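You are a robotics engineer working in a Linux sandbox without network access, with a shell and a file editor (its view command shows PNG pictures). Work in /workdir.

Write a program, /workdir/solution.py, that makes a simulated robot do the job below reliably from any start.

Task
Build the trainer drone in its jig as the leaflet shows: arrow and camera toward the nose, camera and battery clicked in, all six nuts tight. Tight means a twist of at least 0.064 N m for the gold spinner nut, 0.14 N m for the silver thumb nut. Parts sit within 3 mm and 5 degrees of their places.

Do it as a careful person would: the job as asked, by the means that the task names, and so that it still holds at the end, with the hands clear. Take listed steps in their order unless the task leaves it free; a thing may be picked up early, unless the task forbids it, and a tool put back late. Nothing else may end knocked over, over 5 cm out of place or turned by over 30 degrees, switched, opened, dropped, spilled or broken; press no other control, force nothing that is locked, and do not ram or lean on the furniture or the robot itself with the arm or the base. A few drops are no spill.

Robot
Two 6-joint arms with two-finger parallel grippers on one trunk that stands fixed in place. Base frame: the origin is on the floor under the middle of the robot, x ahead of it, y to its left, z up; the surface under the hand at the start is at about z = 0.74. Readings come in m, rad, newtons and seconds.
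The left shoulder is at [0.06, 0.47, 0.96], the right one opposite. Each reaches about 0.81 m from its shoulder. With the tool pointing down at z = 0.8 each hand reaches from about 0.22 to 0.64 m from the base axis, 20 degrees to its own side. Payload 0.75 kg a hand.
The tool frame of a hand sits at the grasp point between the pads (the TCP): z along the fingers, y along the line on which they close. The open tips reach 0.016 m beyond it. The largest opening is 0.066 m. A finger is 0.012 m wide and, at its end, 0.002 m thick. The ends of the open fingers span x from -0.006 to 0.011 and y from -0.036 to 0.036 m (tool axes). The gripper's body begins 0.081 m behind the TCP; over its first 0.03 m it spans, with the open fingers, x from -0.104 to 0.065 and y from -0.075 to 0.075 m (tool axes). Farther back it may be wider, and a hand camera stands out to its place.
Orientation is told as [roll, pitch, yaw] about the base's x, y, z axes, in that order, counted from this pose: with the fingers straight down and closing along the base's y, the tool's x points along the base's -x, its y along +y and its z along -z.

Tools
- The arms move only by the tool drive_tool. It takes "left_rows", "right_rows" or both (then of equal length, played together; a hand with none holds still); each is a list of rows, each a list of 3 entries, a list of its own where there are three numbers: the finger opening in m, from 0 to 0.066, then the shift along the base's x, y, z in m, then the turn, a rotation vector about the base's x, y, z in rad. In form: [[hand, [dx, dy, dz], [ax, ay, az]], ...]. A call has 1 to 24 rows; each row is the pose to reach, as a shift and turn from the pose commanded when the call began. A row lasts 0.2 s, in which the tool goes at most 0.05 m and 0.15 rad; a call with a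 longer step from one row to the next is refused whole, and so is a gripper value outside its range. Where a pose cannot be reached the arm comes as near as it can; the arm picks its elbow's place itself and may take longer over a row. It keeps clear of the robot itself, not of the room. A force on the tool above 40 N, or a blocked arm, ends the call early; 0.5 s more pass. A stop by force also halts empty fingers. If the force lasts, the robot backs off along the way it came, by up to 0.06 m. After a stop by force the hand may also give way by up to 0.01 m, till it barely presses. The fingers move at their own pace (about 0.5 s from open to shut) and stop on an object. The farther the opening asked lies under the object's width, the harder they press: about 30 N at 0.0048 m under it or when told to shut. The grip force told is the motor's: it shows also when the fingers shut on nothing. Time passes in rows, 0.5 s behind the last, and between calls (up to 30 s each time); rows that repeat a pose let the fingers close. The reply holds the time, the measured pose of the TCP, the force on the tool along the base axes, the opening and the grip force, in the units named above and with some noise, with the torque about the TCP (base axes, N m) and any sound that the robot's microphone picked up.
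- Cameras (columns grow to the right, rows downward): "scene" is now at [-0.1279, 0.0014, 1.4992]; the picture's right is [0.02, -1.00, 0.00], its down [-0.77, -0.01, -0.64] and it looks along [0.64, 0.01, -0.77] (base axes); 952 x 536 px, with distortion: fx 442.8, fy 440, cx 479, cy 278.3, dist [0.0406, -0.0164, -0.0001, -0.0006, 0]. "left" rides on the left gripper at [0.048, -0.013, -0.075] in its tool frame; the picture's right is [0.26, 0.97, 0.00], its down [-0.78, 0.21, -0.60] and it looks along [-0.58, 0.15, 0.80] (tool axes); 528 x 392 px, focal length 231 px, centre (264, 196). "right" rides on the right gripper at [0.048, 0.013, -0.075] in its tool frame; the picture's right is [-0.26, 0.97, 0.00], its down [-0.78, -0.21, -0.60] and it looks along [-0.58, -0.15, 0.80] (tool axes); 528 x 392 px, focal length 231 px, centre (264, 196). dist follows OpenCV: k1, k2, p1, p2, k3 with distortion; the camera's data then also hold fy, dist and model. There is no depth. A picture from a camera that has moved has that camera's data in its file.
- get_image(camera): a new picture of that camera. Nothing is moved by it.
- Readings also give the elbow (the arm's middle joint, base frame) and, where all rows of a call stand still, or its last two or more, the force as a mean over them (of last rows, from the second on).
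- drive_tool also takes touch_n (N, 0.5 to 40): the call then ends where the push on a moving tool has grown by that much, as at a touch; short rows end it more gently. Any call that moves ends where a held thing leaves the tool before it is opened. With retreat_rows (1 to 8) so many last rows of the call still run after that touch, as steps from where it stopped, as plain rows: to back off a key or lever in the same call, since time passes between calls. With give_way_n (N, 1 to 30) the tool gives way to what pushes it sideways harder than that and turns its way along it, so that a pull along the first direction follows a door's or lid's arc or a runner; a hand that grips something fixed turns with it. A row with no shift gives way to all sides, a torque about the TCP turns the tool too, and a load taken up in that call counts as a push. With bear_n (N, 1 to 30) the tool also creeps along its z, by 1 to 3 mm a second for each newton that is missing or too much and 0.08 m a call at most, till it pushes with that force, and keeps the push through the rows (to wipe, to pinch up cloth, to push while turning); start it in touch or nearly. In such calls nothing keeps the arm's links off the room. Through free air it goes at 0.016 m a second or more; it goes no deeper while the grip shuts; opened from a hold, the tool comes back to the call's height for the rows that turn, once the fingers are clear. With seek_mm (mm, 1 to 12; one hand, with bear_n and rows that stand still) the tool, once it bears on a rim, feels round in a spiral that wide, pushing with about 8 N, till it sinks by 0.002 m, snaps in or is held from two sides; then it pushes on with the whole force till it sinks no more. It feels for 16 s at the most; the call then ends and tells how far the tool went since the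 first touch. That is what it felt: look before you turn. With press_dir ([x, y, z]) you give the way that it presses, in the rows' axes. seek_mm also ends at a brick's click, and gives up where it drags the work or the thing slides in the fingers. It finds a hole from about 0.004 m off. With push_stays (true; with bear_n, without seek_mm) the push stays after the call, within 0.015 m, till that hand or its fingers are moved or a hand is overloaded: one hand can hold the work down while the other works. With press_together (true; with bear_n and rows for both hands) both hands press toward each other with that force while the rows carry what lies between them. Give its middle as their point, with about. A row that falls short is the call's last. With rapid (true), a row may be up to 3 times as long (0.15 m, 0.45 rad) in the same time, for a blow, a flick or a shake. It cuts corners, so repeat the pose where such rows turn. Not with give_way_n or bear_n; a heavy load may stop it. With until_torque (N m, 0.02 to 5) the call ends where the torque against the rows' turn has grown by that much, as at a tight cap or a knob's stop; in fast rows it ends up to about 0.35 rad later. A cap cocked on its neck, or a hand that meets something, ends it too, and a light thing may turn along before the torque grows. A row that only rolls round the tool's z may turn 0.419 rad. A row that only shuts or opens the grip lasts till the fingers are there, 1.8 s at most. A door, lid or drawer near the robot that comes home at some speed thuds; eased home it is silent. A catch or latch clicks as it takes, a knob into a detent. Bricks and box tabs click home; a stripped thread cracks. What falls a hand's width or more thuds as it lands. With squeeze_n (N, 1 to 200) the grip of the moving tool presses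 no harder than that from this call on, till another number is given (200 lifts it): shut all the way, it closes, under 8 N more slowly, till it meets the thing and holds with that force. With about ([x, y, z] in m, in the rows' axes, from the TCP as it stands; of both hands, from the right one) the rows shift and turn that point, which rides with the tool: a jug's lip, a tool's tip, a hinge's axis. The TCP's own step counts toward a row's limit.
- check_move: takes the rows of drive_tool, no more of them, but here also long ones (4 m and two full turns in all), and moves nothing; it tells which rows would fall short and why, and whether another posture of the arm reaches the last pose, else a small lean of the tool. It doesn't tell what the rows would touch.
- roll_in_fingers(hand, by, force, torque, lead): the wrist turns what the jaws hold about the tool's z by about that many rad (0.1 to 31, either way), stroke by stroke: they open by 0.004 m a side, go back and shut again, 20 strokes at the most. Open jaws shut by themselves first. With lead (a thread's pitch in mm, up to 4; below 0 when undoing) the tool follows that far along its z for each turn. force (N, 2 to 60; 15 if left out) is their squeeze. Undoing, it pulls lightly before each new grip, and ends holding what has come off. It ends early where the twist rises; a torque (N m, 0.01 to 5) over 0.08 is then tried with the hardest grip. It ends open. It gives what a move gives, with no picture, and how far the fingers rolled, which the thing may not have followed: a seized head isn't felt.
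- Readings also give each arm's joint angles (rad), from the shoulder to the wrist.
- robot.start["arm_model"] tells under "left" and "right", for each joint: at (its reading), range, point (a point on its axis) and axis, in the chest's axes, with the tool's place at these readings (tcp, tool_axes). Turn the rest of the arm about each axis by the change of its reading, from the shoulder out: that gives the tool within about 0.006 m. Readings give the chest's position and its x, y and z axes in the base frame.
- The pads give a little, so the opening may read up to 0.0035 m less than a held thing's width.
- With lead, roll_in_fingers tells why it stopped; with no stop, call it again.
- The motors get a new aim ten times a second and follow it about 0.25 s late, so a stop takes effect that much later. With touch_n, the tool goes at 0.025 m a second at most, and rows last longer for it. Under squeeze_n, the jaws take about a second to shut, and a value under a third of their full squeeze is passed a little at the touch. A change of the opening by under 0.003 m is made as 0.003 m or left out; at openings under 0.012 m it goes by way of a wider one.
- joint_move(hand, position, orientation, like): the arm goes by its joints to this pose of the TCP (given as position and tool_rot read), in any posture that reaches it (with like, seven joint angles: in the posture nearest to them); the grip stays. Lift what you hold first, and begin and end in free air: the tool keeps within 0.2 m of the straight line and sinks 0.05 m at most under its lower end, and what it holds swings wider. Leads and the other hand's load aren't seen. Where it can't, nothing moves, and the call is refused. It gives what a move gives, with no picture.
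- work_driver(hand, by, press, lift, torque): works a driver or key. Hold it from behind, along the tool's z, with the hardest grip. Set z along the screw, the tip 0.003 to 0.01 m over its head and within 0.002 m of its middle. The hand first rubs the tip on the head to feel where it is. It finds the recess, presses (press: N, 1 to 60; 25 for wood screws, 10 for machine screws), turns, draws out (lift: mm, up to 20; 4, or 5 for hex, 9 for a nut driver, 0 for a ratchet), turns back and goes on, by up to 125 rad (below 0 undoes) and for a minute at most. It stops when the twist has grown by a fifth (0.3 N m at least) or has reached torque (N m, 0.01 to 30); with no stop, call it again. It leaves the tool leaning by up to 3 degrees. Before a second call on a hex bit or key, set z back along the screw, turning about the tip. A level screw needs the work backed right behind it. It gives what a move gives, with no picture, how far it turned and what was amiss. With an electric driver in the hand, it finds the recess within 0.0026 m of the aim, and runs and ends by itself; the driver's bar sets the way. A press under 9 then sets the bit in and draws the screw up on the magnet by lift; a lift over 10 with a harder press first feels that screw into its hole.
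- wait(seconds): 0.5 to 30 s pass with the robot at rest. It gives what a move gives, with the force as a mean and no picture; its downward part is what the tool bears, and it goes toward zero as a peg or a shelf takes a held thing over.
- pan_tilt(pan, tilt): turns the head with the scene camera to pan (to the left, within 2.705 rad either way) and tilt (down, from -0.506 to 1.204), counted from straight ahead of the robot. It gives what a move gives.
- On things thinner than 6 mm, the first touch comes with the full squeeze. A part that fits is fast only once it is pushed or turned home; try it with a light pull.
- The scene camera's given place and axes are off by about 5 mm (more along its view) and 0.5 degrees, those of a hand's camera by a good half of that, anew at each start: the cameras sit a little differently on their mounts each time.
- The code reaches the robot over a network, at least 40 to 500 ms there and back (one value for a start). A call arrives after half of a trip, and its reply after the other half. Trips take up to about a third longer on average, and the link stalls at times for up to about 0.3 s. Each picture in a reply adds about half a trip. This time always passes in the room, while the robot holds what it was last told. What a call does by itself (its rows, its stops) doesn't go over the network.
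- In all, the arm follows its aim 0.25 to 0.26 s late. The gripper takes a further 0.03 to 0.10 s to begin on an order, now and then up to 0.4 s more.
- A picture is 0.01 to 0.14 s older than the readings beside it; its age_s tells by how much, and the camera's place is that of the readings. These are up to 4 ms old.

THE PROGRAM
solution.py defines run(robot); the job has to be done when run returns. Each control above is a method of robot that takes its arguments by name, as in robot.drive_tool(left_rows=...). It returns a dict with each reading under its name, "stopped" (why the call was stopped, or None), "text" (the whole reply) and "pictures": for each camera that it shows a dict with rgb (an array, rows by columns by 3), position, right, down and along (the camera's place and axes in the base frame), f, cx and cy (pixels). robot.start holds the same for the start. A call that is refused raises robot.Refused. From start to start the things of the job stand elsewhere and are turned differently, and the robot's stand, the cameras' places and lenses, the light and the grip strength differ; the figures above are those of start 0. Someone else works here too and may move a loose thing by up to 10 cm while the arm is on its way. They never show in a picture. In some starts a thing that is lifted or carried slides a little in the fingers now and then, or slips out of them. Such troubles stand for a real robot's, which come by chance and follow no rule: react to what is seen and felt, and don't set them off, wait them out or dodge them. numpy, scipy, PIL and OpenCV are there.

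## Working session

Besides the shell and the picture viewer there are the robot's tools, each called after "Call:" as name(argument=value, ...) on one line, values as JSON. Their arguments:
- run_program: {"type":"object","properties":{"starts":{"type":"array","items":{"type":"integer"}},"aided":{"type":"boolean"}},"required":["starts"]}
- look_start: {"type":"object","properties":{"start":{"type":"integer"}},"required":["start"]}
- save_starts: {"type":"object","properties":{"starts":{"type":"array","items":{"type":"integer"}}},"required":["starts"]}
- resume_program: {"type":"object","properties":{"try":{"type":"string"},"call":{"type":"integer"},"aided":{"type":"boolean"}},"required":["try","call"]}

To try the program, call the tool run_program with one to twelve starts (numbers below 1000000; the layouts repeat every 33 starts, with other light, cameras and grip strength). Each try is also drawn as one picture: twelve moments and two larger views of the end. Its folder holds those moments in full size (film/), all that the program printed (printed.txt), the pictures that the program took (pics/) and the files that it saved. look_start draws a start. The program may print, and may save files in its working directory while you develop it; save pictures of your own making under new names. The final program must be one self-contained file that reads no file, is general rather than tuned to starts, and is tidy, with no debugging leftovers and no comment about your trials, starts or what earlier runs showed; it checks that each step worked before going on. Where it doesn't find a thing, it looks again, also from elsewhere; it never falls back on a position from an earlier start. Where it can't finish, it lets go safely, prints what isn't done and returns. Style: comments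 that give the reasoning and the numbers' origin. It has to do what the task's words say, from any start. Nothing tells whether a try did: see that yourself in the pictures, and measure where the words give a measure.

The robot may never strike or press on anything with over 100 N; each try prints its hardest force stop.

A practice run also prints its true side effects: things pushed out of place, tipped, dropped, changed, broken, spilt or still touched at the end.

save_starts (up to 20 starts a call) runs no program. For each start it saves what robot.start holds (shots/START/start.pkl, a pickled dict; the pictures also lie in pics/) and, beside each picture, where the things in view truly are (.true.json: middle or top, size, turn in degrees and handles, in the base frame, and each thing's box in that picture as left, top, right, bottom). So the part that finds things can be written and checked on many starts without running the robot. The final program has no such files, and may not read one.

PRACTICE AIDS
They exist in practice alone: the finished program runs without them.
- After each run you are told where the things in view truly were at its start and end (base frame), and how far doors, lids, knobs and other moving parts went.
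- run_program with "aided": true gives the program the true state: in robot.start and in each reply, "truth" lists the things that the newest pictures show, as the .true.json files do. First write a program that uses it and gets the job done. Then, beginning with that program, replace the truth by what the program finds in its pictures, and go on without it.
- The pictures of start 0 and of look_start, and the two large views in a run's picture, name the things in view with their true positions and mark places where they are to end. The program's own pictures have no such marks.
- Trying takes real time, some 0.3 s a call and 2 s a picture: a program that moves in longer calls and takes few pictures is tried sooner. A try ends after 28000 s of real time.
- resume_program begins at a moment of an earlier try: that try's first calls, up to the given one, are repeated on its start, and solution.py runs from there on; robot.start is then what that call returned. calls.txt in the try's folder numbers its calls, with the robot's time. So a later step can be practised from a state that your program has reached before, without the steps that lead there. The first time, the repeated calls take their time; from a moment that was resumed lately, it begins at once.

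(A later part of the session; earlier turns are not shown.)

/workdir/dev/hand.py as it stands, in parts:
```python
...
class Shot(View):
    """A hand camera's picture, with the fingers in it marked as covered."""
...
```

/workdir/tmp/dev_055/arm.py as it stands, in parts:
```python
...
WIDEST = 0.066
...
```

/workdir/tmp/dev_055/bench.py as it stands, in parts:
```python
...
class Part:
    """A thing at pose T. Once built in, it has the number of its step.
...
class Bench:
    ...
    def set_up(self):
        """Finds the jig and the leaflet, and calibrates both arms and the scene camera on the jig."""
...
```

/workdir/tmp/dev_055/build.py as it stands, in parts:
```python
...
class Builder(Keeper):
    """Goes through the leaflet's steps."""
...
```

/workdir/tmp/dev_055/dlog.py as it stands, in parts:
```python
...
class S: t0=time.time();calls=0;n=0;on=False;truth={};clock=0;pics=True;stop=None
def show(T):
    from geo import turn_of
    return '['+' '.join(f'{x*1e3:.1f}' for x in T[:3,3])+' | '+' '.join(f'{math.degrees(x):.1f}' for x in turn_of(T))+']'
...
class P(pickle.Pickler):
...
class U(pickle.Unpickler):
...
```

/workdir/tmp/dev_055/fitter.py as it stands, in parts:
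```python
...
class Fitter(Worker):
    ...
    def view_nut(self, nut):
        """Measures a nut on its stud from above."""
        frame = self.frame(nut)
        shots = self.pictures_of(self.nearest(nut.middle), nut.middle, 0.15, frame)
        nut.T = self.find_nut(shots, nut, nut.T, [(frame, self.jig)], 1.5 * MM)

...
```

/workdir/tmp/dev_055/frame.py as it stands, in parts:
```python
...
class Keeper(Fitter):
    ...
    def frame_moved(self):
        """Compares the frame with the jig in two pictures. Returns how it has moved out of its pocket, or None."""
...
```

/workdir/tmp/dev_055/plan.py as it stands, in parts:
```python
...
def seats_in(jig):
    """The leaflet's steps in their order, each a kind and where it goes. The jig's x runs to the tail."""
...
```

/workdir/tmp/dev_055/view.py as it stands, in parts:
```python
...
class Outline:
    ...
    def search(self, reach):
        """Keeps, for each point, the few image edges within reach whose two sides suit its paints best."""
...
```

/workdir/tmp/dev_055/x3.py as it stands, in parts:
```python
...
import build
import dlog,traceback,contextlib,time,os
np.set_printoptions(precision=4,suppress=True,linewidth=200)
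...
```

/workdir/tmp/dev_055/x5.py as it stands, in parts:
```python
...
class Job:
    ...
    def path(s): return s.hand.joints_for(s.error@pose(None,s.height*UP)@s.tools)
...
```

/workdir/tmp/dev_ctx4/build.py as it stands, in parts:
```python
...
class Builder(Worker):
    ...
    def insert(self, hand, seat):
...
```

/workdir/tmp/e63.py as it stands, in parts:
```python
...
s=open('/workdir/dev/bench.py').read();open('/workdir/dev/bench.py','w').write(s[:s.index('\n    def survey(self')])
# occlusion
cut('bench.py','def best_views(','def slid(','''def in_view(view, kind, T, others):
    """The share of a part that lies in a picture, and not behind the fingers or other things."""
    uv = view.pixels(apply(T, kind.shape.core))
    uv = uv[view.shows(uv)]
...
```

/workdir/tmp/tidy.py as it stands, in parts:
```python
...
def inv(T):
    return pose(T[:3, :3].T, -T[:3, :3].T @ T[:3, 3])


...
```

```bash
cd /workdir; cat dev/calib.py dev/bench.py
```

```text
from hand import *
from scipy.optimize import least_squares
#--
FLAT = np.array([0.01, 0.01, 0.002, 0.015, 0.015, 0.2])


def fit_mount(hand, shots):
    """Finds where the camera truly sits from the outlines of the fingertips, which move by a known amount."""
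    views, outlines = [shot.bare(hand.told_mount) for shot in shots], []
    for view in views:
        o = Outline(view, view.fingers, np.eye(4), [], 100)
        # Only the straight last 34 mm of a finger are modelled well.
        o.weight = o.weight * (o.points[:, 2] > -18 * MM)
        o.search(24)
        outlines.append(o)
    steps = np.arange(-8, 8.1) * MM
    shifts = np.stack(np.meshgrid(steps, steps, steps), -1).reshape(-1, 3)
    score = -0.5 * (norm(shifts) / 0.003) ** 2
    for o in outlines:
        k = o.weight > 0
        moves = shifts @ o.jacobian(o.points, 0)[k, :3].T
        score += (o.worth[k] * np.exp(-0.5 * ((o.found[k] - moves[..., None]) / 2) ** 2)).max(2).sum(1)
    T, stiffness = pose(None, shifts[score.argmax()]), np.diag(1 / np.array([0.003] * 3 + [0.006] * 3) ** 2)
    for reach in (5, 4, 3, 2, 2):
        H, g = stiffness.copy(), -stiffness @ np.r_[T[:3, 3], turn_of(T)]
        for view in views:
            o = Outline(view, view.fingers, T, [], 300)
            o.search(reach)
            points, spread = apply(T, o.points), 0.4 * reach
            miss, trust = o.pull(points, spread)
            J = o.jacobian(points, T[:3, 3])
            w = trust * o.weight * (o.points[:, 2] > -18 * MM) * min(1.0, o.step / 6) / spread ** 2
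            H += J.T @ (J * w[:, None])
            g += J.T @ (miss * w)
        d = np.linalg.solve(H, g)
        T = shifted(turned(T, rot(d[3:]), T[:3, 3]), d[:3])
    return inv(T) @ hand.told_mount


# How large the errors of an arm may be: the large joints are off by a degree, the wrist's by three.
ARM_ERRORS = np.array([0.025, 0.012, 0.015, 0.06, 0.06, 0.06] + [0.003] * 3 + [0.0015] * 3 + [0.005] * 3)


def fit_arms(hands, sightings, guess):
    """Calibrates the arms so that all sightings of the jig agree, and returns the jig's pose.

    A sighting is a hand, its joints' readings and the jig's pose in the frame of its camera.
    guess is where the scene camera saw the jig.
    """
    def misses(x):
        for hand, errors in zip(hands, x[3:].reshape(-1, 15)):
            hand.calibrate(errors.copy())
        back = inv(pose(rot_z(x[2]), (x[0], x[1], TABLE)))
        E = np.array([back @ hand.tool_at(q + hand.offsets) @ hand.mount @ seen for hand, q, seen in sightings])
        # A sighting is good to some 0.5 mm and 3 mrad, the scene camera to 8 mm and 6 mrad.
        return np.r_[E[:, :3, 3].ravel() / 0.0005, Rotation.from_matrix(E[:, :3, :3]).as_rotvec().ravel() / 0.003,
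                     x[3:] / np.tile(ARM_ERRORS, len(hands)), (x[:3] - first[:3]) / (0.008, 0.008, 0.006)]

    first = np.r_[guess[:2, 3], yaw_of(guess), np.concatenate([hand.errors for hand in hands])]
    x = least_squares(misses, first, x_scale=0.01, max_nfev=8).x
    x = least_squares(misses, x, x_scale=0.01, max_nfev=8, loss='soft_l1', f_scale=2.0).x
    return pose(rot_z(x[2]), (x[0], x[1], TABLE))


def park(hand):
    """The joints with the hand drawn in beside the bench, out of the scene camera's and the other hand's way."""
    return hand.joints_for(pose(tool_turn(0.3 * MIRROR[hand.side], 0), SHOULDER[hand.side] + (0.22, 0, 0.03)))


def bearing(hand, point):
    return math.atan2(*(point[:2] - SHOULDER[hand.side][:2])[::-1])


def outlook(hand, target, distance, R, uv, lowest):
    """The joints for a look at a point: the tool turned by R, and leaning out as far as the reach demands."""
    out = bearing(hand, target)
    for lean in np.arange(0, 1.2, 0.05):
        T = hand.viewpoint(target, distance, rot(lean * np.array([math.sin(out), -math.cos(out), 0])) @ R, uv)
        q = hand.joints_for(T)
        if reachable(q) and q[2] > 0.8 and T[2, 3] > lowest:
            return q
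    return None


# Looks at the jig that turn every joint: heading, lean and roll (rad), distance (m), and the fingers' opening.
JIG_LOOKS = [(0, 0.45, 0, 0.30, WIDEST), (-0.7, 0.45, 0.2, 0.26, WIDEST), (-1.4, 0.2, -0.3, 0.26, 0.03),
             (0, 0.75, 0, 0.24, WIDEST), (0, 0.3, 0, 0.20, 0.045), (0.7, 0.45, -0.2, 0.26, WIDEST),
             (1.4, 0.2, 0.3, 0.26, 0.03), (0.3, 0.9, 0, 0.32, WIDEST)]


def calibrate(hands, guess):
    """Has each hand look at the jig from all round. Returns the jig's pose."""
    jig, seen = guess, []
    for hand in hands:
        s, middle, shots = MIRROR[hand.side], jig[:3, 3] + 0.02 * UP, []
        for heading, lean, roll, distance, opening in JIG_LOOKS:
            R = rot_z(bearing(hand, middle) + s * heading) @ rot_y(-lean) @ rot_x(s * roll) @ DOWN
            q = outlook(hand, middle, distance, R, (264, 90), TABLE + 0.12)
            if q is None:
                continue
            hand.opening = opening
            hand.follow(hand.swing(q))
            shot = hand.look()
            shots.append(shot)
            hand.white = np.median([x.table for x in shots if x.table is not None], 0).astype(np.float32)
            for x in shots:
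                x.white = hand.white
            guesses = [jig] + [T for _, T in Finder(shot).guesses(JIG, np.eye(3), jig[:2, 3], 0.16, 2)]
            T, match, _ = max((fit([shot], JIG.shape, T, [], [0.02] * 3 + [0.08] * 3, (10, 6, 3, 2)) for T in guesses),
                              key=lambda found: found[1])
            if match > 0.5:
                seen.append((hand, shot.joints, inv(shot.T) @ T))
                jig = fit_arms(hands, seen, guess)
        if sum(h is hand for h, _, _ in seen) < 3:
            raise Trouble(f'the {hand.side} hand does not see the jig')
        hand.mount, hand.opening = fit_mount(hand, shots), WIDEST
        jig = fit_arms(hands, seen, guess)
        hand.follow(hand.swing(park(hand)))
    return jig
from calib import *
#--


class Part:
    """A thing at pose T. Once built in, it has the number of its step.

    Of a nut: to_go is how far down it is yet to be turned, and stood how high it last looked when it was thought tight.
    Of a propeller: spins tells that its blades may have turned since they were last seen.
    """

    inspected, nudged, step, spins = False, False, None, False
    to_go, stood, tightenings, draws = 4 * MM, np.inf, 0, 0

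    def __init__(self, kind, T, match=1.0):
        self.kind, self.T, self.match = kind, T, match

    @property
    def body(self):
        return self.kind.shape, self.T

    @property
    def middle(self):
        return apply(self.T, self.kind.shape.middle)

    @property
    def foot(self):
        """How high its lowest corner is above the table."""
        return apply(self.T, np.vstack([self.kind.shape.a, self.kind.shape.b]))[:, 2].min() - TABLE

    def painted(self, views):
        """How well the colours seen all over it suit its paints, each paint counting alike."""
        scores = []
        for view in views:
            uv = view.pixels(apply(self.T, self.kind.shape.core))
            grid = np.stack(np.meshgrid(*(np.linspace(a, b, 50) for a, b in zip(uv.min(0), uv.max(0)))), -1)
            paints = view.cast([self.body], grid.reshape(-1, 2))[3]
            suit, shown = likeness(view.colours(grid).reshape(-1, 3), paints), view.shows(grid).ravel()
            scores += [suit[shown & (paints == paint)].mean() for paint in set(paints[shown]) - {UNKNOWN}]
        return np.mean(scores or [0])

    def sunk_in(self, other, depth):
        """The share of this part that lies deeper than depth in another."""
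        if norm(self.middle - other.middle) > self.kind.shape.radius + other.kind.shape.radius:
            return 0.0
        return (other.kind.shape.distance(apply(inv(other.T) @ self.T, self.kind.shape.core)) < -depth).mean()

    def clashes(self, other):
        """Whether two sightings take up the same room, so that one of them is false."""
        if other.kind not in KIT or self.kind not in KIT:
            return self.sunk_in(other, 1.5 * MM) > 0.4
        twins = self.kind is other.kind and norm(self.middle - other.middle) < 0.3 * self.kind.shape.radius
        return twins or max(self.sunk_in(other, -1.5 * MM), other.sunk_in(self, -1.5 * MM)) > 0.3


def nearby(parts, point, radius):
    return [part.body for part in parts if norm(part.middle - point) < radius + part.kind.shape.radius]


def in_view(view, kind, T, others):
    """The share of a part that lies in a picture, and not behind the fingers or other things."""
    uv = view.pixels(apply(T, kind.shape.core))
    uv = uv[view.shows(uv)]
    return (view.cast([(kind.shape, T)] + others, uv)[1] <= 0).sum() / len(kind.shape.core) if len(uv) else 0.0


def best_views(views, kind, T, others):
    """Up to three views that show most of a part, and largest."""
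    middle = apply(T, kind.shape.middle)
    worth = np.array([in_view(view, kind, T, others) ** 2 * view.f / norm(view.eye - middle) for view in views])
    return [views[i] for i in np.argsort(-worth)[:3] if worth[i] > 0.35 * worth.max()]


def slid(T, kind, view, lift):
    """A pose moved along a view's line of sight, so that it lies higher by lift and looks much the same."""
    ray = view.eye - apply(T, kind.shape.middle)
    return shifted(T, ray * lift / ray[2])


def leeway(kind, raised=False):
    """How far a lying part may be from a guess: flat on the table, unless it may lie on other things."""
    return np.array([0.01, 0.01, 0.008, 0.12, 0.12, 0.2]) if kind.slants or raised else FLAT


def agreement(views, kind, T, others):
    """How well a pose matches in each view, allowing for the millimetre or two by which the views disagree."""
    fits = [fit([view], kind.shape, T, others, [0.0015] * 3 + [0.02] * 3, (3, 2), 150) for view in views]
    return sum(match * length for _, match, length in fits) / max(1e-6, sum(length for _, _, length in fits))


def look_for(kind, views, turns, near, span, others, lifts=(0,)):
    """The best fit of a kind that lies within span of a sighting, and higher than that by one of the lifts."""
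    views = best_views(views, kind, near, others)
    middle = apply(near, kind.shape.middle)
    patch = views[0].cropped(middle, span + 1.2 * kind.shape.radius) if views else None
    if patch is None:
        return Part(kind, near, 0.0)
    finder, sd = Finder(patch), leeway(kind, len(lifts) > 1)
    lift = middle[2] - apply(kind.resting(near[:3, :3]), kind.shape.middle)[2]
    guesses = [guess for R in turns for guess in finder.guesses(kind, R, middle[:2], span + 0.8 * kind.shape.radius, 4, lift)]
    guesses = [near] + [T for _, T in sorted(guesses, key=lambda guess: -guess[0])
                        if norm(apply(T, kind.shape.middle) - middle) < 1.5 * span + 0.3 * kind.shape.radius][:4]
    fits = sorted((fit(views[:1], kind.shape, T, others, sd, (5, 2), 150) for T in guesses), key=lambda x: -x[1])
    found = []
    for T, match, _ in fits[:3]:
        if match > 0.85 * fits[0][1] and all(gap(T, part.T)[1] > 0.3 for part in found):
            T = max((fit(views, kind.shape, slid(T, kind, views[0], dz), others, sd, (6, 3), 100) for dz in lifts),
                    key=lambda x: x[1])[0]
            found.append(Part(kind, T, agreement(views, kind, T, others)))
    return max(found, key=lambda part: part.match, default=Part(kind, near, 0.0))


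def is_plausible(part, views, known):
    """A sighting is false if it lies in the table or in another thing, and not to be trusted if it is mostly hidden."""
    others = nearby([other for other in known if other.kind in KIT], part.middle, 0.1)
    return (part.foot > -(8 if part.kind.shape.radius > 0.03 else 4.5) * MM and not any(part.clashes(other) for other in known)
            and any(in_view(view, part.kind, part.T, others) > 0.45 for view in views))


def look_askew(kind, views, near, others):
    """The best fit from many random poses round one, for a part that has come to lean on something."""
    dice, middle, sd = np.random.default_rng(0), apply(near, kind.shape.middle), [0.02] * 3 + [0.3] * 3
    starts = [shifted(turned(near, rot_z(dice.normal(0, 0.3 * spread ** 2)) @ rot((*dice.normal(0, 0.3, 2), 0)), middle),
                      dice.normal((0, 0, 0.012), (0.008 * spread, 0.008 * spread, 0.012))) for spread in (1, 2.5) * 200]
    if kind in PROPS:
        # A propeller may also stand on the tips of its blades, at any slant.
        turns = [rot_y(tilt) @ rot_z(spin) for tilt in np.radians((30, 55, 80, 100, 125, 150)) for spin in np.radians((0, 30, 60, 90))]
        starts += [T for finder in map(Finder, views) for R in turns for _, T in finder.guesses(kind, R, middle[:2], 0.12, 2, 0.005)]
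    rough = sorted((fit(views, kind.shape, T, others, sd, (16, 8), 50) for T in starts), key=lambda found: -found[1] * found[2] ** 0.3)
    T = max((fit(views, kind.shape, T, others, sd, (8, 5, 3), 150) for T, _, _ in rough[:10]), key=lambda found: found[1])[0]
    return Part(kind, T, agreement(views, kind, T, others))


def recognise(kind, wanted, finder, views, turns, centre, span, known, aloft):
    """Spots parts of a kind in one picture, checks them in the others, and returns the best that are new.

    aloft: they may have fallen onto the drone.
    """
    parts = [part for part in known if part.kind in KIT]
    fixtures = [part for part in known if part.kind not in KIT]
    apart = 0.5 if kind.shape.radius > 0.05 else 9
    guesses = sorted((guess for R in turns for guess in finder.guesses(kind, R, centre, span, 4 * wanted + 2, apart=apart)),
                     key=lambda guess: -guess[0])
    sightings = []
    for _, T in guesses[:4 * wanted + 4]:
        T, match, _ = fit([finder.view], kind.shape, T, nearby(parts, T[:3, 3], 0.1), leeway(kind), (4, 2), 150)
        if match > 0.3 and not any(Part(kind, T).clashes(other) for other in parts):
            sightings.append(Part(kind, T, match))
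    tried, checked = [], []
    for seen in sorted(sightings, key=lambda part: -part.match):
        sure = sum(part.match > kind.sure + 0.05 for part in checked) >= wanted
        if sure or len(tried) > 2 * wanted or any(seen.clashes(other) for other in tried + checked):
            continue
        beside = any(seen.sunk_in(other, -0.01) > 0 for other in fixtures)
        lifts = np.arange(0, 0.07 if aloft else 0.025 if kind.slants else 0.01 if beside else MM, 0.0075)
        others = nearby(parts, seen.middle, 0.1)
        part = look_for(kind, views, turns, seen.T, 0.015, others, lifts)
        tried.append(seen)
        rivals = [other for other in checked if part.clashes(other)]
        if all(part.match > other.match for other in rivals) and is_plausible(part, views, known):
            checked = [other for other in checked if other not in rivals] + [part]
    return sorted((part for part in checked if part.match > kind.sure), key=lambda part: -part.match)[:wanted]


def scene_view(robot):
    picture = robot.get_image(camera='scene')['pictures']['scene']
    return View(picture, table_colour(View(picture, 1.0)))


def find_jig(view):
    fits = [fit([view], JIG.shape, T, [], FLAT, (12, 6, 3, 2)) for _, T in Finder(view).guesses(JIG, UPRIGHT[0], (0.45, 0), (0.3, 0.45), 5)]
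    T, match, _ = max(fits, key=lambda found: found[1], default=(None, 0, 0))
    return Part(JIG, T) if match > JIG.sure else None


def find_leaflet(view):
    """The leaflet stands behind the parts and faces the robot. It is mostly out of the picture, so all places are tried."""
    sd = [0.03, 0.03, 0.003, 0.01, 0.03, 0.1]
    rough = sorted((fit([view], LEAFLET.shape, pose(rot_z(yaw), (x, y, TABLE)), [], sd, (16,), 60) for x in np.arange(0.635, 0.92, 0.045)
                    for y in np.arange(-0.36, 0.37, 0.06) for yaw in (-0.15, 0.15)), key=lambda found: -found[1])
    T, match, _ = max((fit([view], LEAFLET.shape, T, [], sd, (12, 6, 3, 2)) for T, _, _ in rough[:6]), key=lambda found: found[1])
    return Part(LEAFLET, T) if match > LEAFLET.sure else None


class Bench:
    """What is known of the things on the bench."""

    def __init__(self, robot):
        self.robot, self.hands = robot, [Hand(robot, side) for side in SHOULDER]
        # Phantoms are the sightings that have turned out false. They get a new hearing once a search has failed.
        self.fixtures, self.loose, self.built, self.phantoms = [], [], [], []
        self.last_seen, self.penalty, self.last_carried = {}, {}, None

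    @property
    def clock(self):
        return max(hand.reply['clock'] for hand in self.hands)

    @property
    def things(self):
        return self.fixtures + self.built + self.loose

    def say(self, text):
        print(f'{self.clock:5.0f} s  {text}')

    def missing(self, kind):
        return KIT.get(kind, 1) - sum(part.kind is kind for part in self.things)

    def has_all(self):
        return not any(self.missing(kind) for kind in KIT)

    def set_up(self):
        """Finds the jig and the leaflet, and calibrates both arms and the scene camera on the jig."""
        for hand in self.hands:
            hand.jump(park(hand))
        for pan, tilt in ((0, 0.9), (0.15, 1.0), (-0.15, 0.8)):
            self.robot.pan_tilt(pan=pan, tilt=tilt)
            scene = scene_view(self.robot)
            seen = find_jig(scene)
            if seen:
                break
        else:
            raise Trouble('the jig is not to be seen')
        self.jig = calibrate(self.hands, seen.T)
        self.scene_error = self.jig @ inv(seen.T)
        scene.T = self.scene_error @ scene.T
        leaflet = find_leaflet(scene)
        self.fixtures = [Part(JIG, self.jig)] + [leaflet] * bool(leaflet)

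    def take_stock(self, kinds, pictures, shots, centre, span, aloft=False):
        """Looks through pictures for the missing parts of some kinds, as they usually lie and then as if fallen."""
        for fallen in (False, True):
            for picture in pictures:
                finder = None
                for kind in kinds:
                    turns = kind.falls if fallen else kind.rests
                    if self.missing(kind) > 0 and turns:
                        finder = finder or Finder(picture)
                        # A piece of a missing part may have passed for a small one: a motor for a nut.
                        doubtful = [p for p in self.loose if not p.inspected and p.kind.shape.radius < 0.5 * kind.shape.radius]
                        known = [p for p in self.things if p not in doubtful]
                        finder.explained = picture.mask([p.body for p in known if p.kind in KIT or p.kind is LEAFLET])
                        known += [p for p in self.phantoms if p.kind is kind]
                        for part in recognise(kind, self.missing(kind), finder, shots, turns, centre, span, known, aloft):
                            part.T = shifted(part.T, max(0, -part.foot) * UP)
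                            self.loose = [p for p in self.loose if p not in doubtful or not part.clashes(p)]
                            (self.loose if kind in KIT else self.fixtures).append(part)
```

```bash
cd /workdir; cat tmp/stub.py | head -60; ls shots | tr '\n' ' '; ls runs/055_start175/pics | head -12; cat dev/dlog.py; cat make.py; grep -n "def seats_in" -A32 dev/parts.py; grep -n "^THREAD\|^DECK\|^MOTOR" dev/*.py
```

```text
import sys; sys.path.insert(0, '/workdir/dev')
import x3
def run(robot): x3.run(robot, stop=x3.limit(30, 99, 85))
0 1 10 11 12 13 14 15 16 17 18 19 2 20 21 22 23 24 25 26 27 28 29 3 30 31 32 4 5 6 7 8 9 000_left.json
000_left.png
000_right.json
000_right.png
000_scene.json
000_scene.png
010_scene.json
010_scene.png
012_left.json
012_left.png
015_left.json
015_left.png
"""development only: logging, overlay pictures, checkpoints"""
import numpy as np,pickle,sys,time,math
class S: t0=time.time();calls=0;n=0;on=False;truth={};clock=0;pics=True;stop=None
def show(T):
    from geo import turn_of
    return '['+' '.join(f'{x*1e3:.1f}' for x in T[:3,3])+' | '+' '.join(f'{math.degrees(x):.1f}' for x in turn_of(T))+']'
def log(*a):
    if S.on: print(f'{S.calls:4d}',*[f'{x:.2f}' if isinstance(x,float) else np.round(x,3) if isinstance(x,np.ndarray) else x for x in a],flush=True)
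def note(tag,view,bodies,others=[]):
    if not(S.on and S.pics): return
    S.n+=1;import copy
    v=dict(rgb=view.rgb,white=view.white,T=view.T,f=view.f,centre=view.centre,size=view.size)
    import os;os.makedirs('notes',exist_ok=True)
    from parts import KIT,JIG,RACK,PEG_BOARD,LEAFLET
    names={id(k.shape):k.name for k in list(KIT)+[JIG,RACK,PEG_BOARD,LEAFLET]}
    enc=lambda L:[(names.get(id(s)) or s.solids,T) for s,T in L]
    pickle.dump((v,enc(bodies),enc(others)),open(f'notes/{S.calls:04d}_{S.n:04d}_{tag.replace(" ","-")}.pkl','wb'))
class P(pickle.Pickler):
    def persistent_id(s,o):
        if type(o).__name__=='Kind': return ('kind',o.name)
        if type(o).__name__=='Proxy': return ('robot',0)
class U(pickle.Unpickler):
    def persistent_load(s,p):
        from parts import KIT,JIG,RACK,PEG_BOARD,LEAFLET
        return s.robot if p[0]=='robot' else {k.name:k for k in list(KIT)+[JIG,RACK,PEG_BOARD,LEAFLET]}[p[1]]
class Done(BaseException): pass
def mark(b,tag):
    if not S.on: return
    import os;os.makedirs('marks',exist_ok=True)
    P(open(f'marks/{S.calls}.pkl','wb')).dump(b);log('MARK',tag,f'clock {S.clock:.0f} cpu {time.process_time():.0f} wall {time.time()-S.t0:.0f} step {getattr(b,"done",-1)}')
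    if S.stop and S.stop(b,tag): raise Done
def restore(path,robot):
    u=U(open(path,'rb'));u.robot=robot;S.calls=int(path.split('/')[-1][:-4]);return u.load()
class Proxy:
    def __init__(s,r): s.r=r;s.start=r.start;s.Refused=r.Refused;s.f=open('replies.txt','w')
    def __getattr__(s,name):
        def call(**k):
            S.calls+=1
            try: o=getattr(s.r,name)(**k)
            except s.r.Refused as e: log('REFUSED',name,e);raise
            S.clock=o.get('clock',S.clock)
            if o.get('truth'):
                S.truth=o['truth']
                with open('truth.txt','a') as f: f.write(f'{S.calls} '+'; '.join(f"{t['name']} {t.get('centre')} z{t.get('foot_top_z')} y{t.get('yaw')} t{t.get('tilt')}" for t in S.truth)+'\n')
            if name!='get_image': s.f.write(f'--- {S.calls} {name} { {a:b for a,b in k.items() if "rows" not in a} }\n{o["text"]}\n');s.f.flush()
            if o.get('stopped'): log('STOP',name,o['stopped'])
            for l in o['text'].split('\n'):
                if 'heard' in l: log('SOUND',l)
            return o
        return call
def truth(name,seat,near=.06):
    t=sorted([t for t in S.truth if name in t['name']],key=lambda t:math.dist(t['centre'][:2],seat[:2,3]))
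    return t and math.dist(t[0]['centre'][:2],seat[:2,3])<near and (t[0]['centre'][:2],t[0]['foot_top_z'][0],t[0]['yaw'],t[0]['tilt']) or ''
"""joins dev modules into one file: python make.py OUT [debug]"""
import sys,re
order='geo paints shape view parts arm find hand calib bench plan work fitter screw frame build'.split()
titles=dict(geo=None,paints='Colours',shape='Shapes',view='Pictures, and fitting shapes to them',parts='The kit',arm='The arms',find='Spotting parts',
 hand='Steering a hand',calib='Calibration',bench='Taking stock of the bench',plan='Choosing grips and carries',work='Carrying',fitter='Fitting',screw='Screwing',frame='Keeping the frame in the jig',build='The job')
debug=len(sys.argv)>2
out=[open('/workdir/dev/head.txt').read().rstrip('\n')]
for m in order:
    s=open(f'/workdir/dev/{m}.py').read()
    if '#--\n' in s: s=s.split('#--\n',1)[1]
    lines=[l for l in s.split('\n') if debug or not l.endswith('#D')]
    s='\n'.join(lines).strip('\n')
    if m=='geo': out[0]+='\n'+s;continue
    out.append(f'# {"-"*4} {titles[m]} '.ljust(118,'-')+('\n\n\n' if re.match('def |class ',s) else '\n\n')+s)
open(sys.argv[1],'w').write('\n\n\n'.join(out)+'\n')
dev/parts.py:7:DECK, PLATE, BAR, TUBE, MOTOR, HUB = 24.0, 2.5, 5.0, 31.0, 25.0, 7.0
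dev/parts.py:224:THREAD = {THUMB_NUT: 5.5 * MM, SPINNER: 5.0 * MM}
```

Call:
save_starts(starts=[175])

```text
shots/175: start.pkl, pics/000_scene.true.json, pics/000_right.true.json, pics/000_left.true.json
```

```bash
cd /workdir; sed -n 195,260p dev/parts.py; cat dev/x3.py
cat > tmp/off.py <<'E'
"""offline replay of a try's pictures: calibrates from its first pictures"""
import sys,glob,os,json,pickle
sys.path.insert(0,'/workdir/dev')
from build import *
import dlog
from PIL import Image
def pic(run,n):
    f=glob.glob(f'{run}/pics/{n:03d}_*.png')[0];p=json.load(open(f[:-4]+'.json'));p['rgb']=np.array(Image.open(f).convert('RGB'));return f[:-4].split('_')[-1],p
class Fake:
    class Refused(Exception): pass
    def __init__(s,run):
        s.run=run;s.start=pickle.load(open(f'/workdir/shots/{run.split("start")[-1]}/start.pkl','rb'));s.r=dict(s.start);s.r['stopped']=None
        s.N=sorted({int(os.path.basename(f).split('_')[0]) for f in glob.glob(run+'/pics/*.png')})[1:];s.i=0
    def drive_tool(s,**k):
        for side in('left','right'):
            if side+'_rows' in k:
                o,d,a=k[side+'_rows'][-1];s.r[side+'_width']=o;s.r[side+'_position']=np.add(s.r[side+'_position'],d)
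                s.r[side+'_tool_rot']=(Rotation.from_rotvec(a)*Rotation.from_euler('xyz',s.r[side+'_tool_rot'])).as_euler('xyz')
        return dict(s.r)
    def joint_move(s,hand,position,orientation,like):
        s.r[hand+'_position']=position;s.r[hand+'_tool_rot']=orientation;return dict(s.r)
    def pan_tilt(s,**k): return dict(s.r)
    def get_image(s,camera):
        c,p=pic(s.run,s.N[s.i]);s.i+=1
        assert c==camera,(c,camera,s.N[s.i-1])
        return dict(s.r,pictures={c:p})
def load(name,steps):
    run=glob.glob(f'/workdir/runs/{name}*')[0];r=Fake(run);f=f'/workdir/tmp/off_{name}.pkl'
    if os.path.exists(f):
        u=dlog.U(open(f,'rb'));u.robot=r;b=u.load();b.robot=r
    else:
        b=Builder(r);b.set_up();b.robot=None
        for h in b.hands: h.robot=None
        dlog.P(open(f,'wb')).dump(b)
    b.run=run;fill(b,steps);return b
def fill(b,steps):
    b.built=[]
    for k,(kind,T) in enumerate(seats_in(b.jig)[:steps]):
        p=Part(kind,T);p.step=k;b.built.append(p)
def shot(b,n,width=WIDEST):
    c,p=pic(b.run,n);h=next(h for h in b.hands if h.side==c);h.width=width;return Shot(h,p)
def give(b,*ns):
    b.overlook=lambda *a,**k:[shot(b,n) for n in ns]
E
cat > tmp/o1.py <<'E'
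from off import *
b=load('055_start175',18);dlog.S.on=True;dlog.S.pics=False
print(show(b.jig))
for ns in ((1894,1896),(1976,1978),(2009,2011)):
    give(b,*ns);t=time.time();m=b.frame_moved();print(ns,m is None or show(m),time.time()-t)
for ns in ((1885,1887),(1988,1990)):
    give(b,*ns);fill(b,18);nut=b.built[17];b.view_nut(nut);print(ns,show(inv(seats_in(b.jig)[17][1])@nut.T))
E
cd tmp; sed -i 's/^import dlog/import dlog,time/' off.py; python o1.py
```

```text
LEAFLET = Kind('leaflet', leaflet_solids(), PAPER)
BOTTOM = Kind('bottom plate', bottom_solids(), YELLOW, falls=ON_SIDE, slants=True, sure=0.5,
              holds=round_about(-STUD_X, 36, 4.8) + round_about(STUD_X, 36, 4.8, 0.2))
RED_ARM = Kind('red motor arm', arm_solids(RED, CRIMSON), RED, falls=ON_SIDE, sure=0.45, holds=ARM_HOLDS)
GREY_ARM = Kind('grey motor arm', arm_solids(SLATE, SILVER), SLATE, falls=ON_SIDE, holds=ARM_HOLDS)
CLAMP_PLATE = Kind('clamp plate', clamp_solids(), RED, 2, falls=ON_SIDE, slants=True,
                   holds=round_about(-STUD_X, 18, 11.4) + round_about(STUD_X, 18, 11.4))
CAMERA = Kind('camera', camera_solids(), YELLOW, rests=ON_SIDE + UPRIGHT, falls=ON_END + UPTURNED,
              holds=across(1, 0, 0, 17, 21.2) + across(0, -4.55, 0, 16.4, 26.5, 0.3) + across(2, 0, 0, 13.35, 26.7))
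BOARD = Kind('autopilot board', board_solids(), BLUE, falls=ON_SIDE + ON_END + UPTURNED, holds=BOARD_HOLDS)
TRAY = Kind('battery plate', tray_solids(), TEAL, 2, falls=UPTURNED, slants=True, holds=TRAY_HOLDS)
THUMB_NUT = Kind('thumb nut', thumb_solids(), SILVER, 0, falls=ON_SIDE[:1], sure=0.62,
                 holds=round_about(0, 8, 19.6) + round_about(0, 11, 19.6, 0.6))
BATTERY = Kind('battery', battery_solids(), ORANGE, 2, falls=ON_SIDE[:1] + UPTURNED,
               holds=[hold for x in (-15, 0, 15) for hold in across(1, x, 0, 19, 34.5, abs(x) / 40)] + across(2, 0, 0, 16, 32))
BLUE_PROP = Kind('blue propeller', propeller_solids(BLUE, 1), BLUE, 3, falls=UPTURNED, slants=True, sure=0.65)
WHITE_PROP = Kind('white propeller', propeller_solids(WHITE, -1), WHITE, 3, falls=UPTURNED, slants=True, sure=0.68)
SPINNER = Kind('spinner nut', spinner_solids(), GOLD, 0, rests=ON_SIDE[:1] + UPRIGHT, sure=0.55,
               holds=SPINNER_HOLDS)
# In the order in which they are looked for: a large or vivid part explains away what might pass for a plainer one.
KIT = {BOTTOM: 1, CLAMP_PLATE: 1, TRAY: 1, BLUE_PROP: 2, WHITE_PROP: 2, BATTERY: 1, RED_ARM: 2, GREY_ARM: 2,
       BOARD: 1, CAMERA: 1, SPINNER: 4, THUMB_NUT: 2}
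PROPS, ARMS, CLICKING = (BLUE_PROP, WHITE_PROP), (RED_ARM, GREY_ARM), (CAMERA, BATTERY)
THIN = (*PROPS, TRAY)
# A propeller spins freely on its shaft, so a hand has to keep off all of its disc.
DISC = Shape([rod(0, 0, 0, 6.7, 64, UNKNOWN)])
# Upside down, with its blades pointing as before, a propeller looks the same but for their sweep of 3 mm.
FLIPPED = pose(UPTURNED[0], HUB * MM * UP)
# How far above its seat a nut stands when it is slid on and its thread is about to take.
THREAD = {THUMB_NUT: 5.5 * MM, SPINNER: 5.0 * MM}
# How each kind goes in: the part that locates it (None: the nearest motor), how far above its seat (a nut: above its
# thread) it first meets pins or walls, under what height it is surely past their ends, the points on it that meet
# them, and the height at which those show (mm).
STUDS = [(-STUD_X, 0), (STUD_X, 0)]
for kinds, host, entry, inside, mates, top in (
        ([JIG], None, 0, 0, [(0, 0)], 0), ([BOTTOM], JIG, 6, 3, [(-88, 0), (64, 0)], PLATE),
        (ARMS, BOTTOM, 4.5, 2.3, [(17.1, 0), (31.1, 0)], BAR),
        ([CLAMP_PLATE], BOTTOM, 46, 42, STUDS, TUBE), ([CAMERA], BOTTOM, 5.5, 4.6, [(0, 0)], 26.7),
        ([BOARD], CLAMP_PLATE, 9.5, 5.5, [(15.25, 15.25), (-15.25, -15.25)], 16.3), ([TRAY], BOTTOM, 15, 11, STUDS, PLATE),
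        ([THUMB_NUT], BOTTOM, 6.5, 2.8, [(0, 0)], 13), ([BATTERY], TRAY, 7.5, 5.7, [(0, 0)], 32),
        (PROPS, None, 16, 11.5, [(0, 0)], HUB), ([SPINNER], None, 4.0, 1.3, [(0, 0)], 19.8)):
    for kind in kinds:
        kind.host, kind.entry, kind.inside = host, entry * MM, inside * MM
        kind.mates = np.array([(x, y, 0) for x, y in mates]) * MM
        kind.marks = kind.mates + top * MM * UP
from build import *
import build
import dlog,traceback,contextlib,time,os
np.set_printoptions(precision=4,suppress=True,linewidth=200)
def limit(troubles=6,done=99,wall=1e9):
    n=[0];t0=time.time()
    def stop(b,tag):
        n[0]+=tag=='trouble'
        return n[0]>=troubles or time.time()-t0>wall*60 or (tag=='step' and b.done>=done)
    return stop
def run(robot,resume=None,stop=None,then=None,**patch):
    t0=time.time();dlog.S.on=True;dlog.S.stop=stop;robot=dlog.Proxy(robot)
    with contextlib.redirect_stdout(open('out.txt','w')):
        try:
            if resume:
                b=dlog.restore('/workdir/runs/'+resume,robot)
                for k in('last_seen','penalty'): b.__dict__.setdefault(k,{})
                for h in b.hands:
                    for k,v in dict(best_match=0.,doubt=2.,held_width=None,expected=None).items(): h.__dict__.setdefault(k,v)
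                b.__dict__.update(patch);b.__dict__.setdefault('last_carried',None);b.__dict__.setdefault('phantoms',[])
                for h in b.hands: h.__dict__.setdefault('clicked',False)
                b.last_seen={k:v if np.ndim(v)==2 else pose(None,v) for k,v in b.last_seen.items()}
                for i,p in enumerate(b.built):
                    p.spins=p.kind in PROPS
                    if p.step is None: p.step=i
            else:
                b=Builder(robot);b.persist(b.set_up);b.persist(b.survey,b.has_all)
                log('missing',[k.name for k in KIT if b.missing(k)])
            then(b) if then else b.build()
            b.withdraw();log('FINISHED',b.undone())
        except dlog.Done: pass
        except Exception: print(traceback.format_exc())
        import resource;log('END rss',resource.getrusage(0).ru_maxrss//1024,'cpu',time.process_time(),'clock',dlog.S.clock,'wall',time.time()-t0)
[501.5 5.6 740.0 | 0.0 0.0 -0.1]
   0 AUDIT [0.3 -0.7 1.6 | -0.2 -0.3 -1.0] 0.38 free [-0.1 -0.6 2.0 | -0.3 -0.1 -1.3] 0.39 off 0.95 
(1894, 1896) True 1.9807896614074707
   0 AUDIT [-0.6 -0.9 1.0 | -0.2 -0.1 -0.7] 0.38 free [-0.9 -0.9 1.3 | -0.2 0.2 -1.6] 0.37 off 1.61 
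(1976, 1978) True 2.0752265453338623
   0 AUDIT [-0.1 -0.0 -0.7 | -0.0 0.0 -0.2] 0.10 free [32.6 43.9 4.3 | -2.3 -3.1 -12.1] 0.22 off 73.49 
(2009, 2011) True 1.9556963443756104
   0    match 0.57 0.68
(1885, 1887) [-4.8 -4.7 2.5 | 0.0 0.0 -0.0]
   0    match 0.61 0.69
(1988, 1990) [-3.0 -0.5 1.6 | 0.0 0.0 0.0]
```

```bash
cd /workdir; ls runs | tail -62 | tr '\n' ' '; echo; grep -h "TROUBLE" runs/05[1-4]*/out.txt | sed 's/^ *[0-9]* TROUBLE //' | cut -c1-70 | sort | uniq -c | sort -rn | head -40; echo; grep -h Mishap runs/055*/printed.txt | sed 's/^.*Mishap: //' | sed 's/in row [0-9]*//' | cut -c1-90 | sort | uniq -c | sort -rn
```

```text
043_start123 044_start127 045_start132 046_start123 047_start130 048_start130 049_start133 049_start134 049_start135 049_start136 049_start137 049_start138 049_start139 049_start140 049_start141 049_start142 049_start143 049_start144 050_start101 050_start104 050_start107 050_start110 050_start113 050_start116 051_start145 051_start146 051_start147 051_start148 051_start149 051_start150 051_start151 051_start152 051_start153 051_start154 051_start155 051_start156 052_start101 053_start102 054_start157 054_start158 054_start159 054_start160 054_start161 054_start162 054_start163 054_start164 054_start165 054_start166 054_start167 054_start168 055_start169 055_start170 055_start171 055_start172 055_start173 055_start174 055_start175 055_start176 055_start177 055_start178 055_start179 055_start180 
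     45 no hand gets at the spinner nut 
     18 the clamp plate does not sit right 
     14 the thumb nut is not where it should be 
     13 no hand gets at the thumb nut 
      9 the right hand was stopped: stopped in row 10 (right hand): the held t
      8 the spinner nut is not where it should be 
      6 the thumb nut gives way 
      6 the fingers missed the thumb nut 
      5 the white propeller has tipped in the fingers 
      5 the grey motor arm does not sit right 
      5 the fingers missed the white propeller 
      4 the grey motor arm is nowhere to be seen 
      4 the grey motor arm does not go in 
      4 the blue propeller cannot be brought there as it is held 
      3 the thumb nut is nowhere to be seen 
      3 the thumb nut does not go in 
      3 the red motor arm is not where it should be 
      3 the left hand was stopped: stopped in row 4 (left hand): the held thin
      3 the grey motor arm is not where it should be 
      3 the fingers do not get round the thumb nut 
      2 the thumb nut has risen 
      2 the spinner nut is not down on its seat 
      2 the right hand was stopped: stopped in row 7 (right hand): the held th
      2 the right hand was stopped: stopped in row 17 (right hand): the held t
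      2 the right hand was stopped: stopped in row 12 (right hand): the held t
      2 the red motor arm does not sit right 
      2 the red motor arm does not go in 
      2 the left hand was stopped: stopped in row 7 (left hand): the held thin
      2 the left hand was stopped: stopped in row 6 (left hand): the force on 
      2 the left hand was stopped: stopped in row 19 (left hand): the held thi
      2 the frame does not go back into the jig 
      2 the fingers missed the spinner nut 
      2 the fingers do not get round the spinner nut 
      2 the fingers do not get round the battery 
      2 the blue propeller has tipped in the fingers 
      1 the white propeller cannot be brought there as it is held 
      1 the spinner nut is nowhere to be seen 
      1 the right hand was stopped: stopped in row 8 (right hand): the held th
      1 the right hand was stopped: stopped in row 7 (right hand): the force o
      1 the right hand was stopped: stopped in row 6 (right hand): the held th

     15 the right hand was stopped: stopped  (right hand): the held thing left the tool; the comma
     10 the left hand was stopped: stopped  (left hand): the held thing left the tool; the command
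      6 the blue propeller has tipped in the fingers.
      6 no hand gets at the spinner nut.
      5 the white propeller has tipped in the fingers.
      4 the spinner nut gives way.
      4 the right hand was stopped: stopped  (right hand): the force on the tool passed its limit 
      4 the fingers do not get round the spinner nut.
      3 the spinner nut is not where it should be.
      3 the left hand was stopped: stopped  (left hand): the force on the tool passed its limit at
      3 the grey motor arm has tipped in the fingers.
      2 the white propeller is not where it should be.
      2 the spinner nut is nowhere to be seen.
      2 the spinner nut is not down on its seat.
      2 the spinner nut has risen.
      2 the grey motor arm cannot be brought there as it is held.
      2 the fingers missed the white propeller.
      2 the fingers missed the blue propeller.
      1 the white propeller has moved.
      1 the thumb nut is not where it should be.
      1 the thumb nut has turned in the fingers.
      1 the spinner nut does not run down.
      1 the red motor arm is not where it should be.
      1 the red motor arm has moved.
      1 the red motor arm does not sit right.
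      1 the grey motor arm is not where it should be.
      1 the grey motor arm has moved.
      1 the grey motor arm does not sit right.
      1 the grey motor arm does not go in.
      1 the camera is not where it should be.
      1 the blue propeller is not where it should be.
      1 the autopilot board does not sit right.
```

```bash
cd /workdir; python - <<'E'
import glob,re,numpy as np
rows=[]
for f in sorted(glob.glob('runs/04[4-9]*/out.txt')+glob.glob('runs/05*/out.txt')):
    step=-1
    for l in open(f):
        m=re.search(r'step (\d+)$',l)
        if m and 'MARK' in l: step=int(m[1])
        m=re.match(r' *(\d+) AUDIT \[(.*?)\] (\S+) free \[(.*?)\] (\S+) off (\S+)(.*)',l)
        if m: rows.append((f[5:-8],int(m[1]),step,m[2],float(m[3]),m[4],float(m[5]),float(m[6]),m[7]))
print(len(rows))
S=np.array([r[4] for r in rows]);print(np.percentile(S,[0,2,5,10,25,50,75,100]))
for r in rows:
    if r[4]<.27 or r[7]>2.5 and r[6]>r[4]+.02: print(*r)
E
grep -n "not down\|does not run\|has risen" runs/04[4-9]*/out.txt runs/05*/out.txt runs/055*/printed.txt | cut -c1-150
```

```text
365
[0.09 0.2  0.22 0.34 0.44 0.53 0.61 0.75]
054_start157 656 9 0.4 0.7 1.9 | 0.8 -0.1 0.8 0.38 -0.9 2.0 4.7 | 2.8 -1.3 1.8 0.5 6.03  ([0.492, 0.001], 0.764, -88.0, 3)
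054_start157 2404 19 -0.5 -0.5 -0.4 | -0.2 -0.0 0.3 0.15 -16.5 19.6 6.8 | 0.0 -0.2 2.8 0.46 29.56  ([0.477, 0.019], 0.77, -87.0, 0)
054_start158 704 9 0.1 -1.4 0.7 | 0.2 0.1 0.5 0.29 0.7 -4.0 5.7 | -1.0 -0.3 -1.9 0.51 7.91  ([0.444, -0.002], 0.764, -93.0, 2)
054_start158 776 9 -0.8 -1.8 0.3 | -0.2 0.1 -0.2 0.28 -0.3 -4.7 4.2 | 0.4 -1.4 -2.2 0.51 8.05  ([0.442, -0.003], 0.764, -93.0, 2)
054_start158 799 9 -0.6 -0.8 1.1 | -0.3 0.0 -0.4 0.29 0.1 -5.0 3.4 | 0.6 -1.6 -2.1 0.52 7.92  ([0.442, -0.003], 0.764, -93.0, 2)
054_start158 2291 19 0.4 0.9 -0.4 | -0.0 -0.1 -0.5 0.22 -1.5 8.9 5.6 | 2.7 -0.2 2.0 0.49 13.39  ([0.442, 0.008], 0.768, -88.0, 3)
054_start159 667 9 0.4 -1.6 -0.4 | -0.2 -0.5 0.2 0.28 -2.7 -4.7 7.4 | -0.2 0.4 -3.2 0.43 10.81  ([0.492, -0.103], 0.764, -94.0, 2)
054_start159 2642 19 -0.4 -0.8 0.5 | -0.1 -0.1 0.2 0.13 -11.2 -20.9 6.7 | 0.6 -0.9 9.1 0.43 37.14  ([0.482, -0.122], 0.77, -81.0, 0)
054_start161 807 9 0.7 -2.0 2.2 | -0.9 -0.4 -1.4 0.43 -0.5 -2.4 4.9 | -2.4 -0.7 -2.1 0.5 4.24  ([0.492, -0.051], 0.764, -92.0, 3)
054_start161 853 9 1.3 -0.9 -0.3 | -0.0 0.2 -0.2 0.19 2.2 -7.2 6.8 | -0.6 0.8 -6.0 0.5 14.72  ([0.495, -0.056], 0.768, -96.0, 1)
054_start161 2662 19 -0.5 -1.6 1.2 | -0.3 -0.0 -0.9 0.26 -0.2 -3.7 5.0 | 0.0 -2.0 -2.9 0.41 7.69  ([0.492, -0.053], 0.764, -93.0, 2)
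054_start164 672 9 3.5 -1.3 1.3 | -0.6 -0.5 0.0 0.44 4.0 -1.3 3.8 | -0.3 -0.9 -0.6 0.54 3.44  ([0.496, -0.101], 0.764, -91.0, 2)
054_start164 695 9 1.1 0.6 -0.1 | 0.3 -0.3 -0.2 0.28 7.0 1.8 3.6 | 0.5 -1.4 1.9 0.53 9.22  ([0.499, -0.099], 0.764, -88.0, 2)
054_start164 739 9 0.9 -0.6 -0.1 | 0.3 0.2 -0.4 0.24 0.4 -8.8 6.2 | -0.1 1.4 -6.4 0.55 16.09  ([0.494, -0.107], 0.768, -97.0, 1)
054_start164 2564 19 -0.5 0.7 -0.2 | 0.2 -0.0 0.4 0.19 -27.9 -2.8 4.6 | -1.5 3.5 9.9 0.49 36.84  ([0.466, -0.104], 0.764, -80.0, 3)
054_start165 2131 19 -3.8 -0.4 1.1 | -0.6 0.7 0.0 0.38 -5.4 -0.9 4.7 | 0.8 1.4 0.8 0.44 6.17  ([0.489, -0.051], 0.765, -89.0, 2)
054_start165 2202 19 1.0 -0.1 0.1 | -0.1 -0.1 -0.1 0.2 22.0 -16.4 6.7 | 0.4 -0.4 -4.8 0.49 32.54  ([0.515, -0.065], 0.77, -95.0, 0)
054_start165 2225 19 1.4 0.5 0.8 | 0.2 0.0 -0.6 0.28 4.6 0.5 5.1 | 0.1 -2.4 0.4 0.47 8.05  ([0.497, -0.049], 0.765, -90.0, 2)
054_start166 1996 19 -0.6 -1.8 0.7 | 0.0 -0.1 -0.5 0.23 0.4 -3.3 5.9 | 0.0 -2.6 -2.2 0.39 8.83  ([0.443, 0.098], 0.765, -92.0, 2)
054_start166 2064 19 -0.6 0.2 0.4 | -0.1 0.0 -0.1 0.09 14.8 25.4 6.3 | -0.1 -0.4 16.9 0.43 50.07  ([0.458, 0.123], 0.77, -73.0, 0)
054_start166 2085 19 -0.9 -0.5 0.1 | 0.0 0.1 0.2 0.09 13.4 33.0 5.9 | -5.3 0.2 10.2 0.45 49.2  ([0.456, 0.134], 0.766, -80.0, 5)
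054_start167 2118 19 -1.4 0.1 0.8 | 0.3 -0.0 0.4 0.31 -7.1 0.6 4.4 | 0.3 1.7 -0.9 0.51 9.35  ([0.488, -0.099], 0.765, -91.0, 2)
054_start167 2185 19 -0.6 -0.7 0.2 | -0.2 -0.2 0.0 0.22 -18.2 -8.7 4.2 | -0.9 2.4 7.2 0.54 29.04  ([0.477, -0.109], 0.764, -82.0, 3)
054_start167 2208 19 0.1 0.2 -0.3 | -0.2 -0.2 -0.2 0.24 -18.9 3.1 5.1 | -0.6 3.1 4.9 0.48 23.99  ([0.477, -0.097], 0.764, -85.0, 3)
054_start167 2231 19 -0.8 1.0 0.1 | -0.4 0.0 0.1 0.25 -21.8 1.2 5.4 | -0.5 3.4 3.3 0.5 25.17  ([0.474, -0.099], 0.764, -86.0, 3)
054_start167 2251 19 -0.2 0.9 -0.4 | -0.3 -0.0 -0.1 0.23 -18.9 3.2 6.7 | -0.2 4.6 3.8 0.39 24.99  ([0.477, -0.097], 0.764, -86.0, 3)
054_start167 2275 19 -0.0 0.1 -0.0 | 0.1 -0.1 0.4 0.21 -16.5 11.0 4.9 | 0.6 3.5 -0.4 0.35 22.88  ([0.476, -0.09], 0.764, -88.0, 3)
054_start167 2297 19 -0.6 0.9 -0.4 | 0.6 -0.0 0.3 0.22 -18.3 8.2 5.7 | -1.2 5.2 3.2 0.38 23.09  ([0.476, -0.091], 0.764, -87.0, 3)
054_start167 2322 19 -0.2 0.5 -0.1 | -0.2 -0.0 -0.4 0.22 -16.7 2.3 4.7 | 1.5 2.9 0.9 0.34 19.71  ([0.476, -0.099], 0.764, -87.0, 3)
054_start167 2345 19 0.6 0.6 0.0 | 0.0 -0.0 0.2 0.21 -1.8 2.8 10.9 | 0.1 0.5 -2.3 0.28 13.63  ([0.488, -0.118], 0.764, -69.0, 3)
054_start167 2370 19 -0.0 0.4 -0.6 | -0.2 0.3 0.0 0.22 -3.0 6.5 11.0 | 1.8 1.9 0.2 0.29 16.31  ([0.489, -0.12], 0.764, -69.0, 3)
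054_start167 2394 19 0.3 0.2 -0.3 | 0.0 0.3 -0.3 0.22 -2.0 5.6 10.6 | 1.5 1.4 0.1 0.29 14.29  ([0.489, -0.121], 0.764, -68.0, 3)
054_start167 2416 19 0.5 0.6 -0.7 | -0.3 0.4 -0.1 0.22 -0.8 3.9 10.1 | -0.3 0.9 0.2 0.29 11.98  ([0.49, -0.121], 0.764, -68.0, 3)
054_start167 2438 19 0.6 0.1 0.2 | -0.1 0.4 0.0 0.22 -0.9 3.5 10.1 | 0.1 1.1 0.6 0.29 11.52  ([0.49, -0.122], 0.764, -67.0, 3)
054_start167 2461 19 0.4 0.4 -0.4 | -0.2 0.2 -0.3 0.21 -0.9 6.1 10.4 | 2.7 1.4 -0.6 0.29 15.31  ([0.49, -0.122], 0.764, -67.0, 3)
054_start167 2487 19 -0.1 1.0 -0.0 | 0.3 0.2 0.2 0.22 -1.9 6.7 10.0 | 2.5 2.3 -0.0 0.28 15.73  ([0.491, -0.123], 0.764, -67.0, 3)
054_start167 2511 19 -0.4 0.4 0.2 | -0.3 -0.1 -0.1 0.21 -1.1 7.5 10.2 | 2.9 1.9 -0.7 0.28 16.52  ([0.491, -0.124], 0.764, -66.0, 3)
054_start167 2532 19 -0.2 0.7 0.6 | 0.5 0.1 0.3 0.21 -1.6 2.2 10.2 | -0.4 2.5 -0.0 0.28 13.91  ([0.491, -0.124], 0.764, -66.0, 3)
054_start167 2555 19 -0.4 0.1 -0.0 | 0.1 -0.1 0.1 0.2 10.5 -10.7 -0.8 | 0.3 1.8 2.2 0.22 18.41  ([0.491, -0.124], 0.764, -66.0, 3)
054_start167 2559 19 -0.2 0.6 0.2 | 0.4 0.0 0.1 0.2 -69.8 -45.6 3.1 | -1.3 -1.3 -20.7 0.22 107.39  ([0.491, -0.124], 0.764, -66.0, 3)
runs/049_start142/out.txt:1184:1547 TROUBLE the spinner nut is not down on its seat 
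runs/051_start153/out.txt:1086:1620 TROUBLE the spinner nut is not down on its seat 
runs/054_start158/out.txt:712:1079 TROUBLE the thumb nut has risen 
runs/054_start160/out.txt:1305:1863 TROUBLE the spinner nut is not down on its seat 
runs/054_start161/out.txt:822:1143 TROUBLE the thumb nut has risen 
runs/055_start175/printed.txt:21: 3637 s  Mishap: the spinner nut has risen.
runs/055_start175/printed.txt:23: 5001 s  Mishap: the spinner nut is not down on its seat.
runs/055_start175/printed.txt:24: 5317 s  Mishap: the spinner nut does not run down.
runs/055_start177/printed.txt:24: 3391 s  Mishap: the spinner nut has risen.
runs/055_start180/printed.txt:25: 4646 s  Mishap: the spinner nut is not down on its seat.
```

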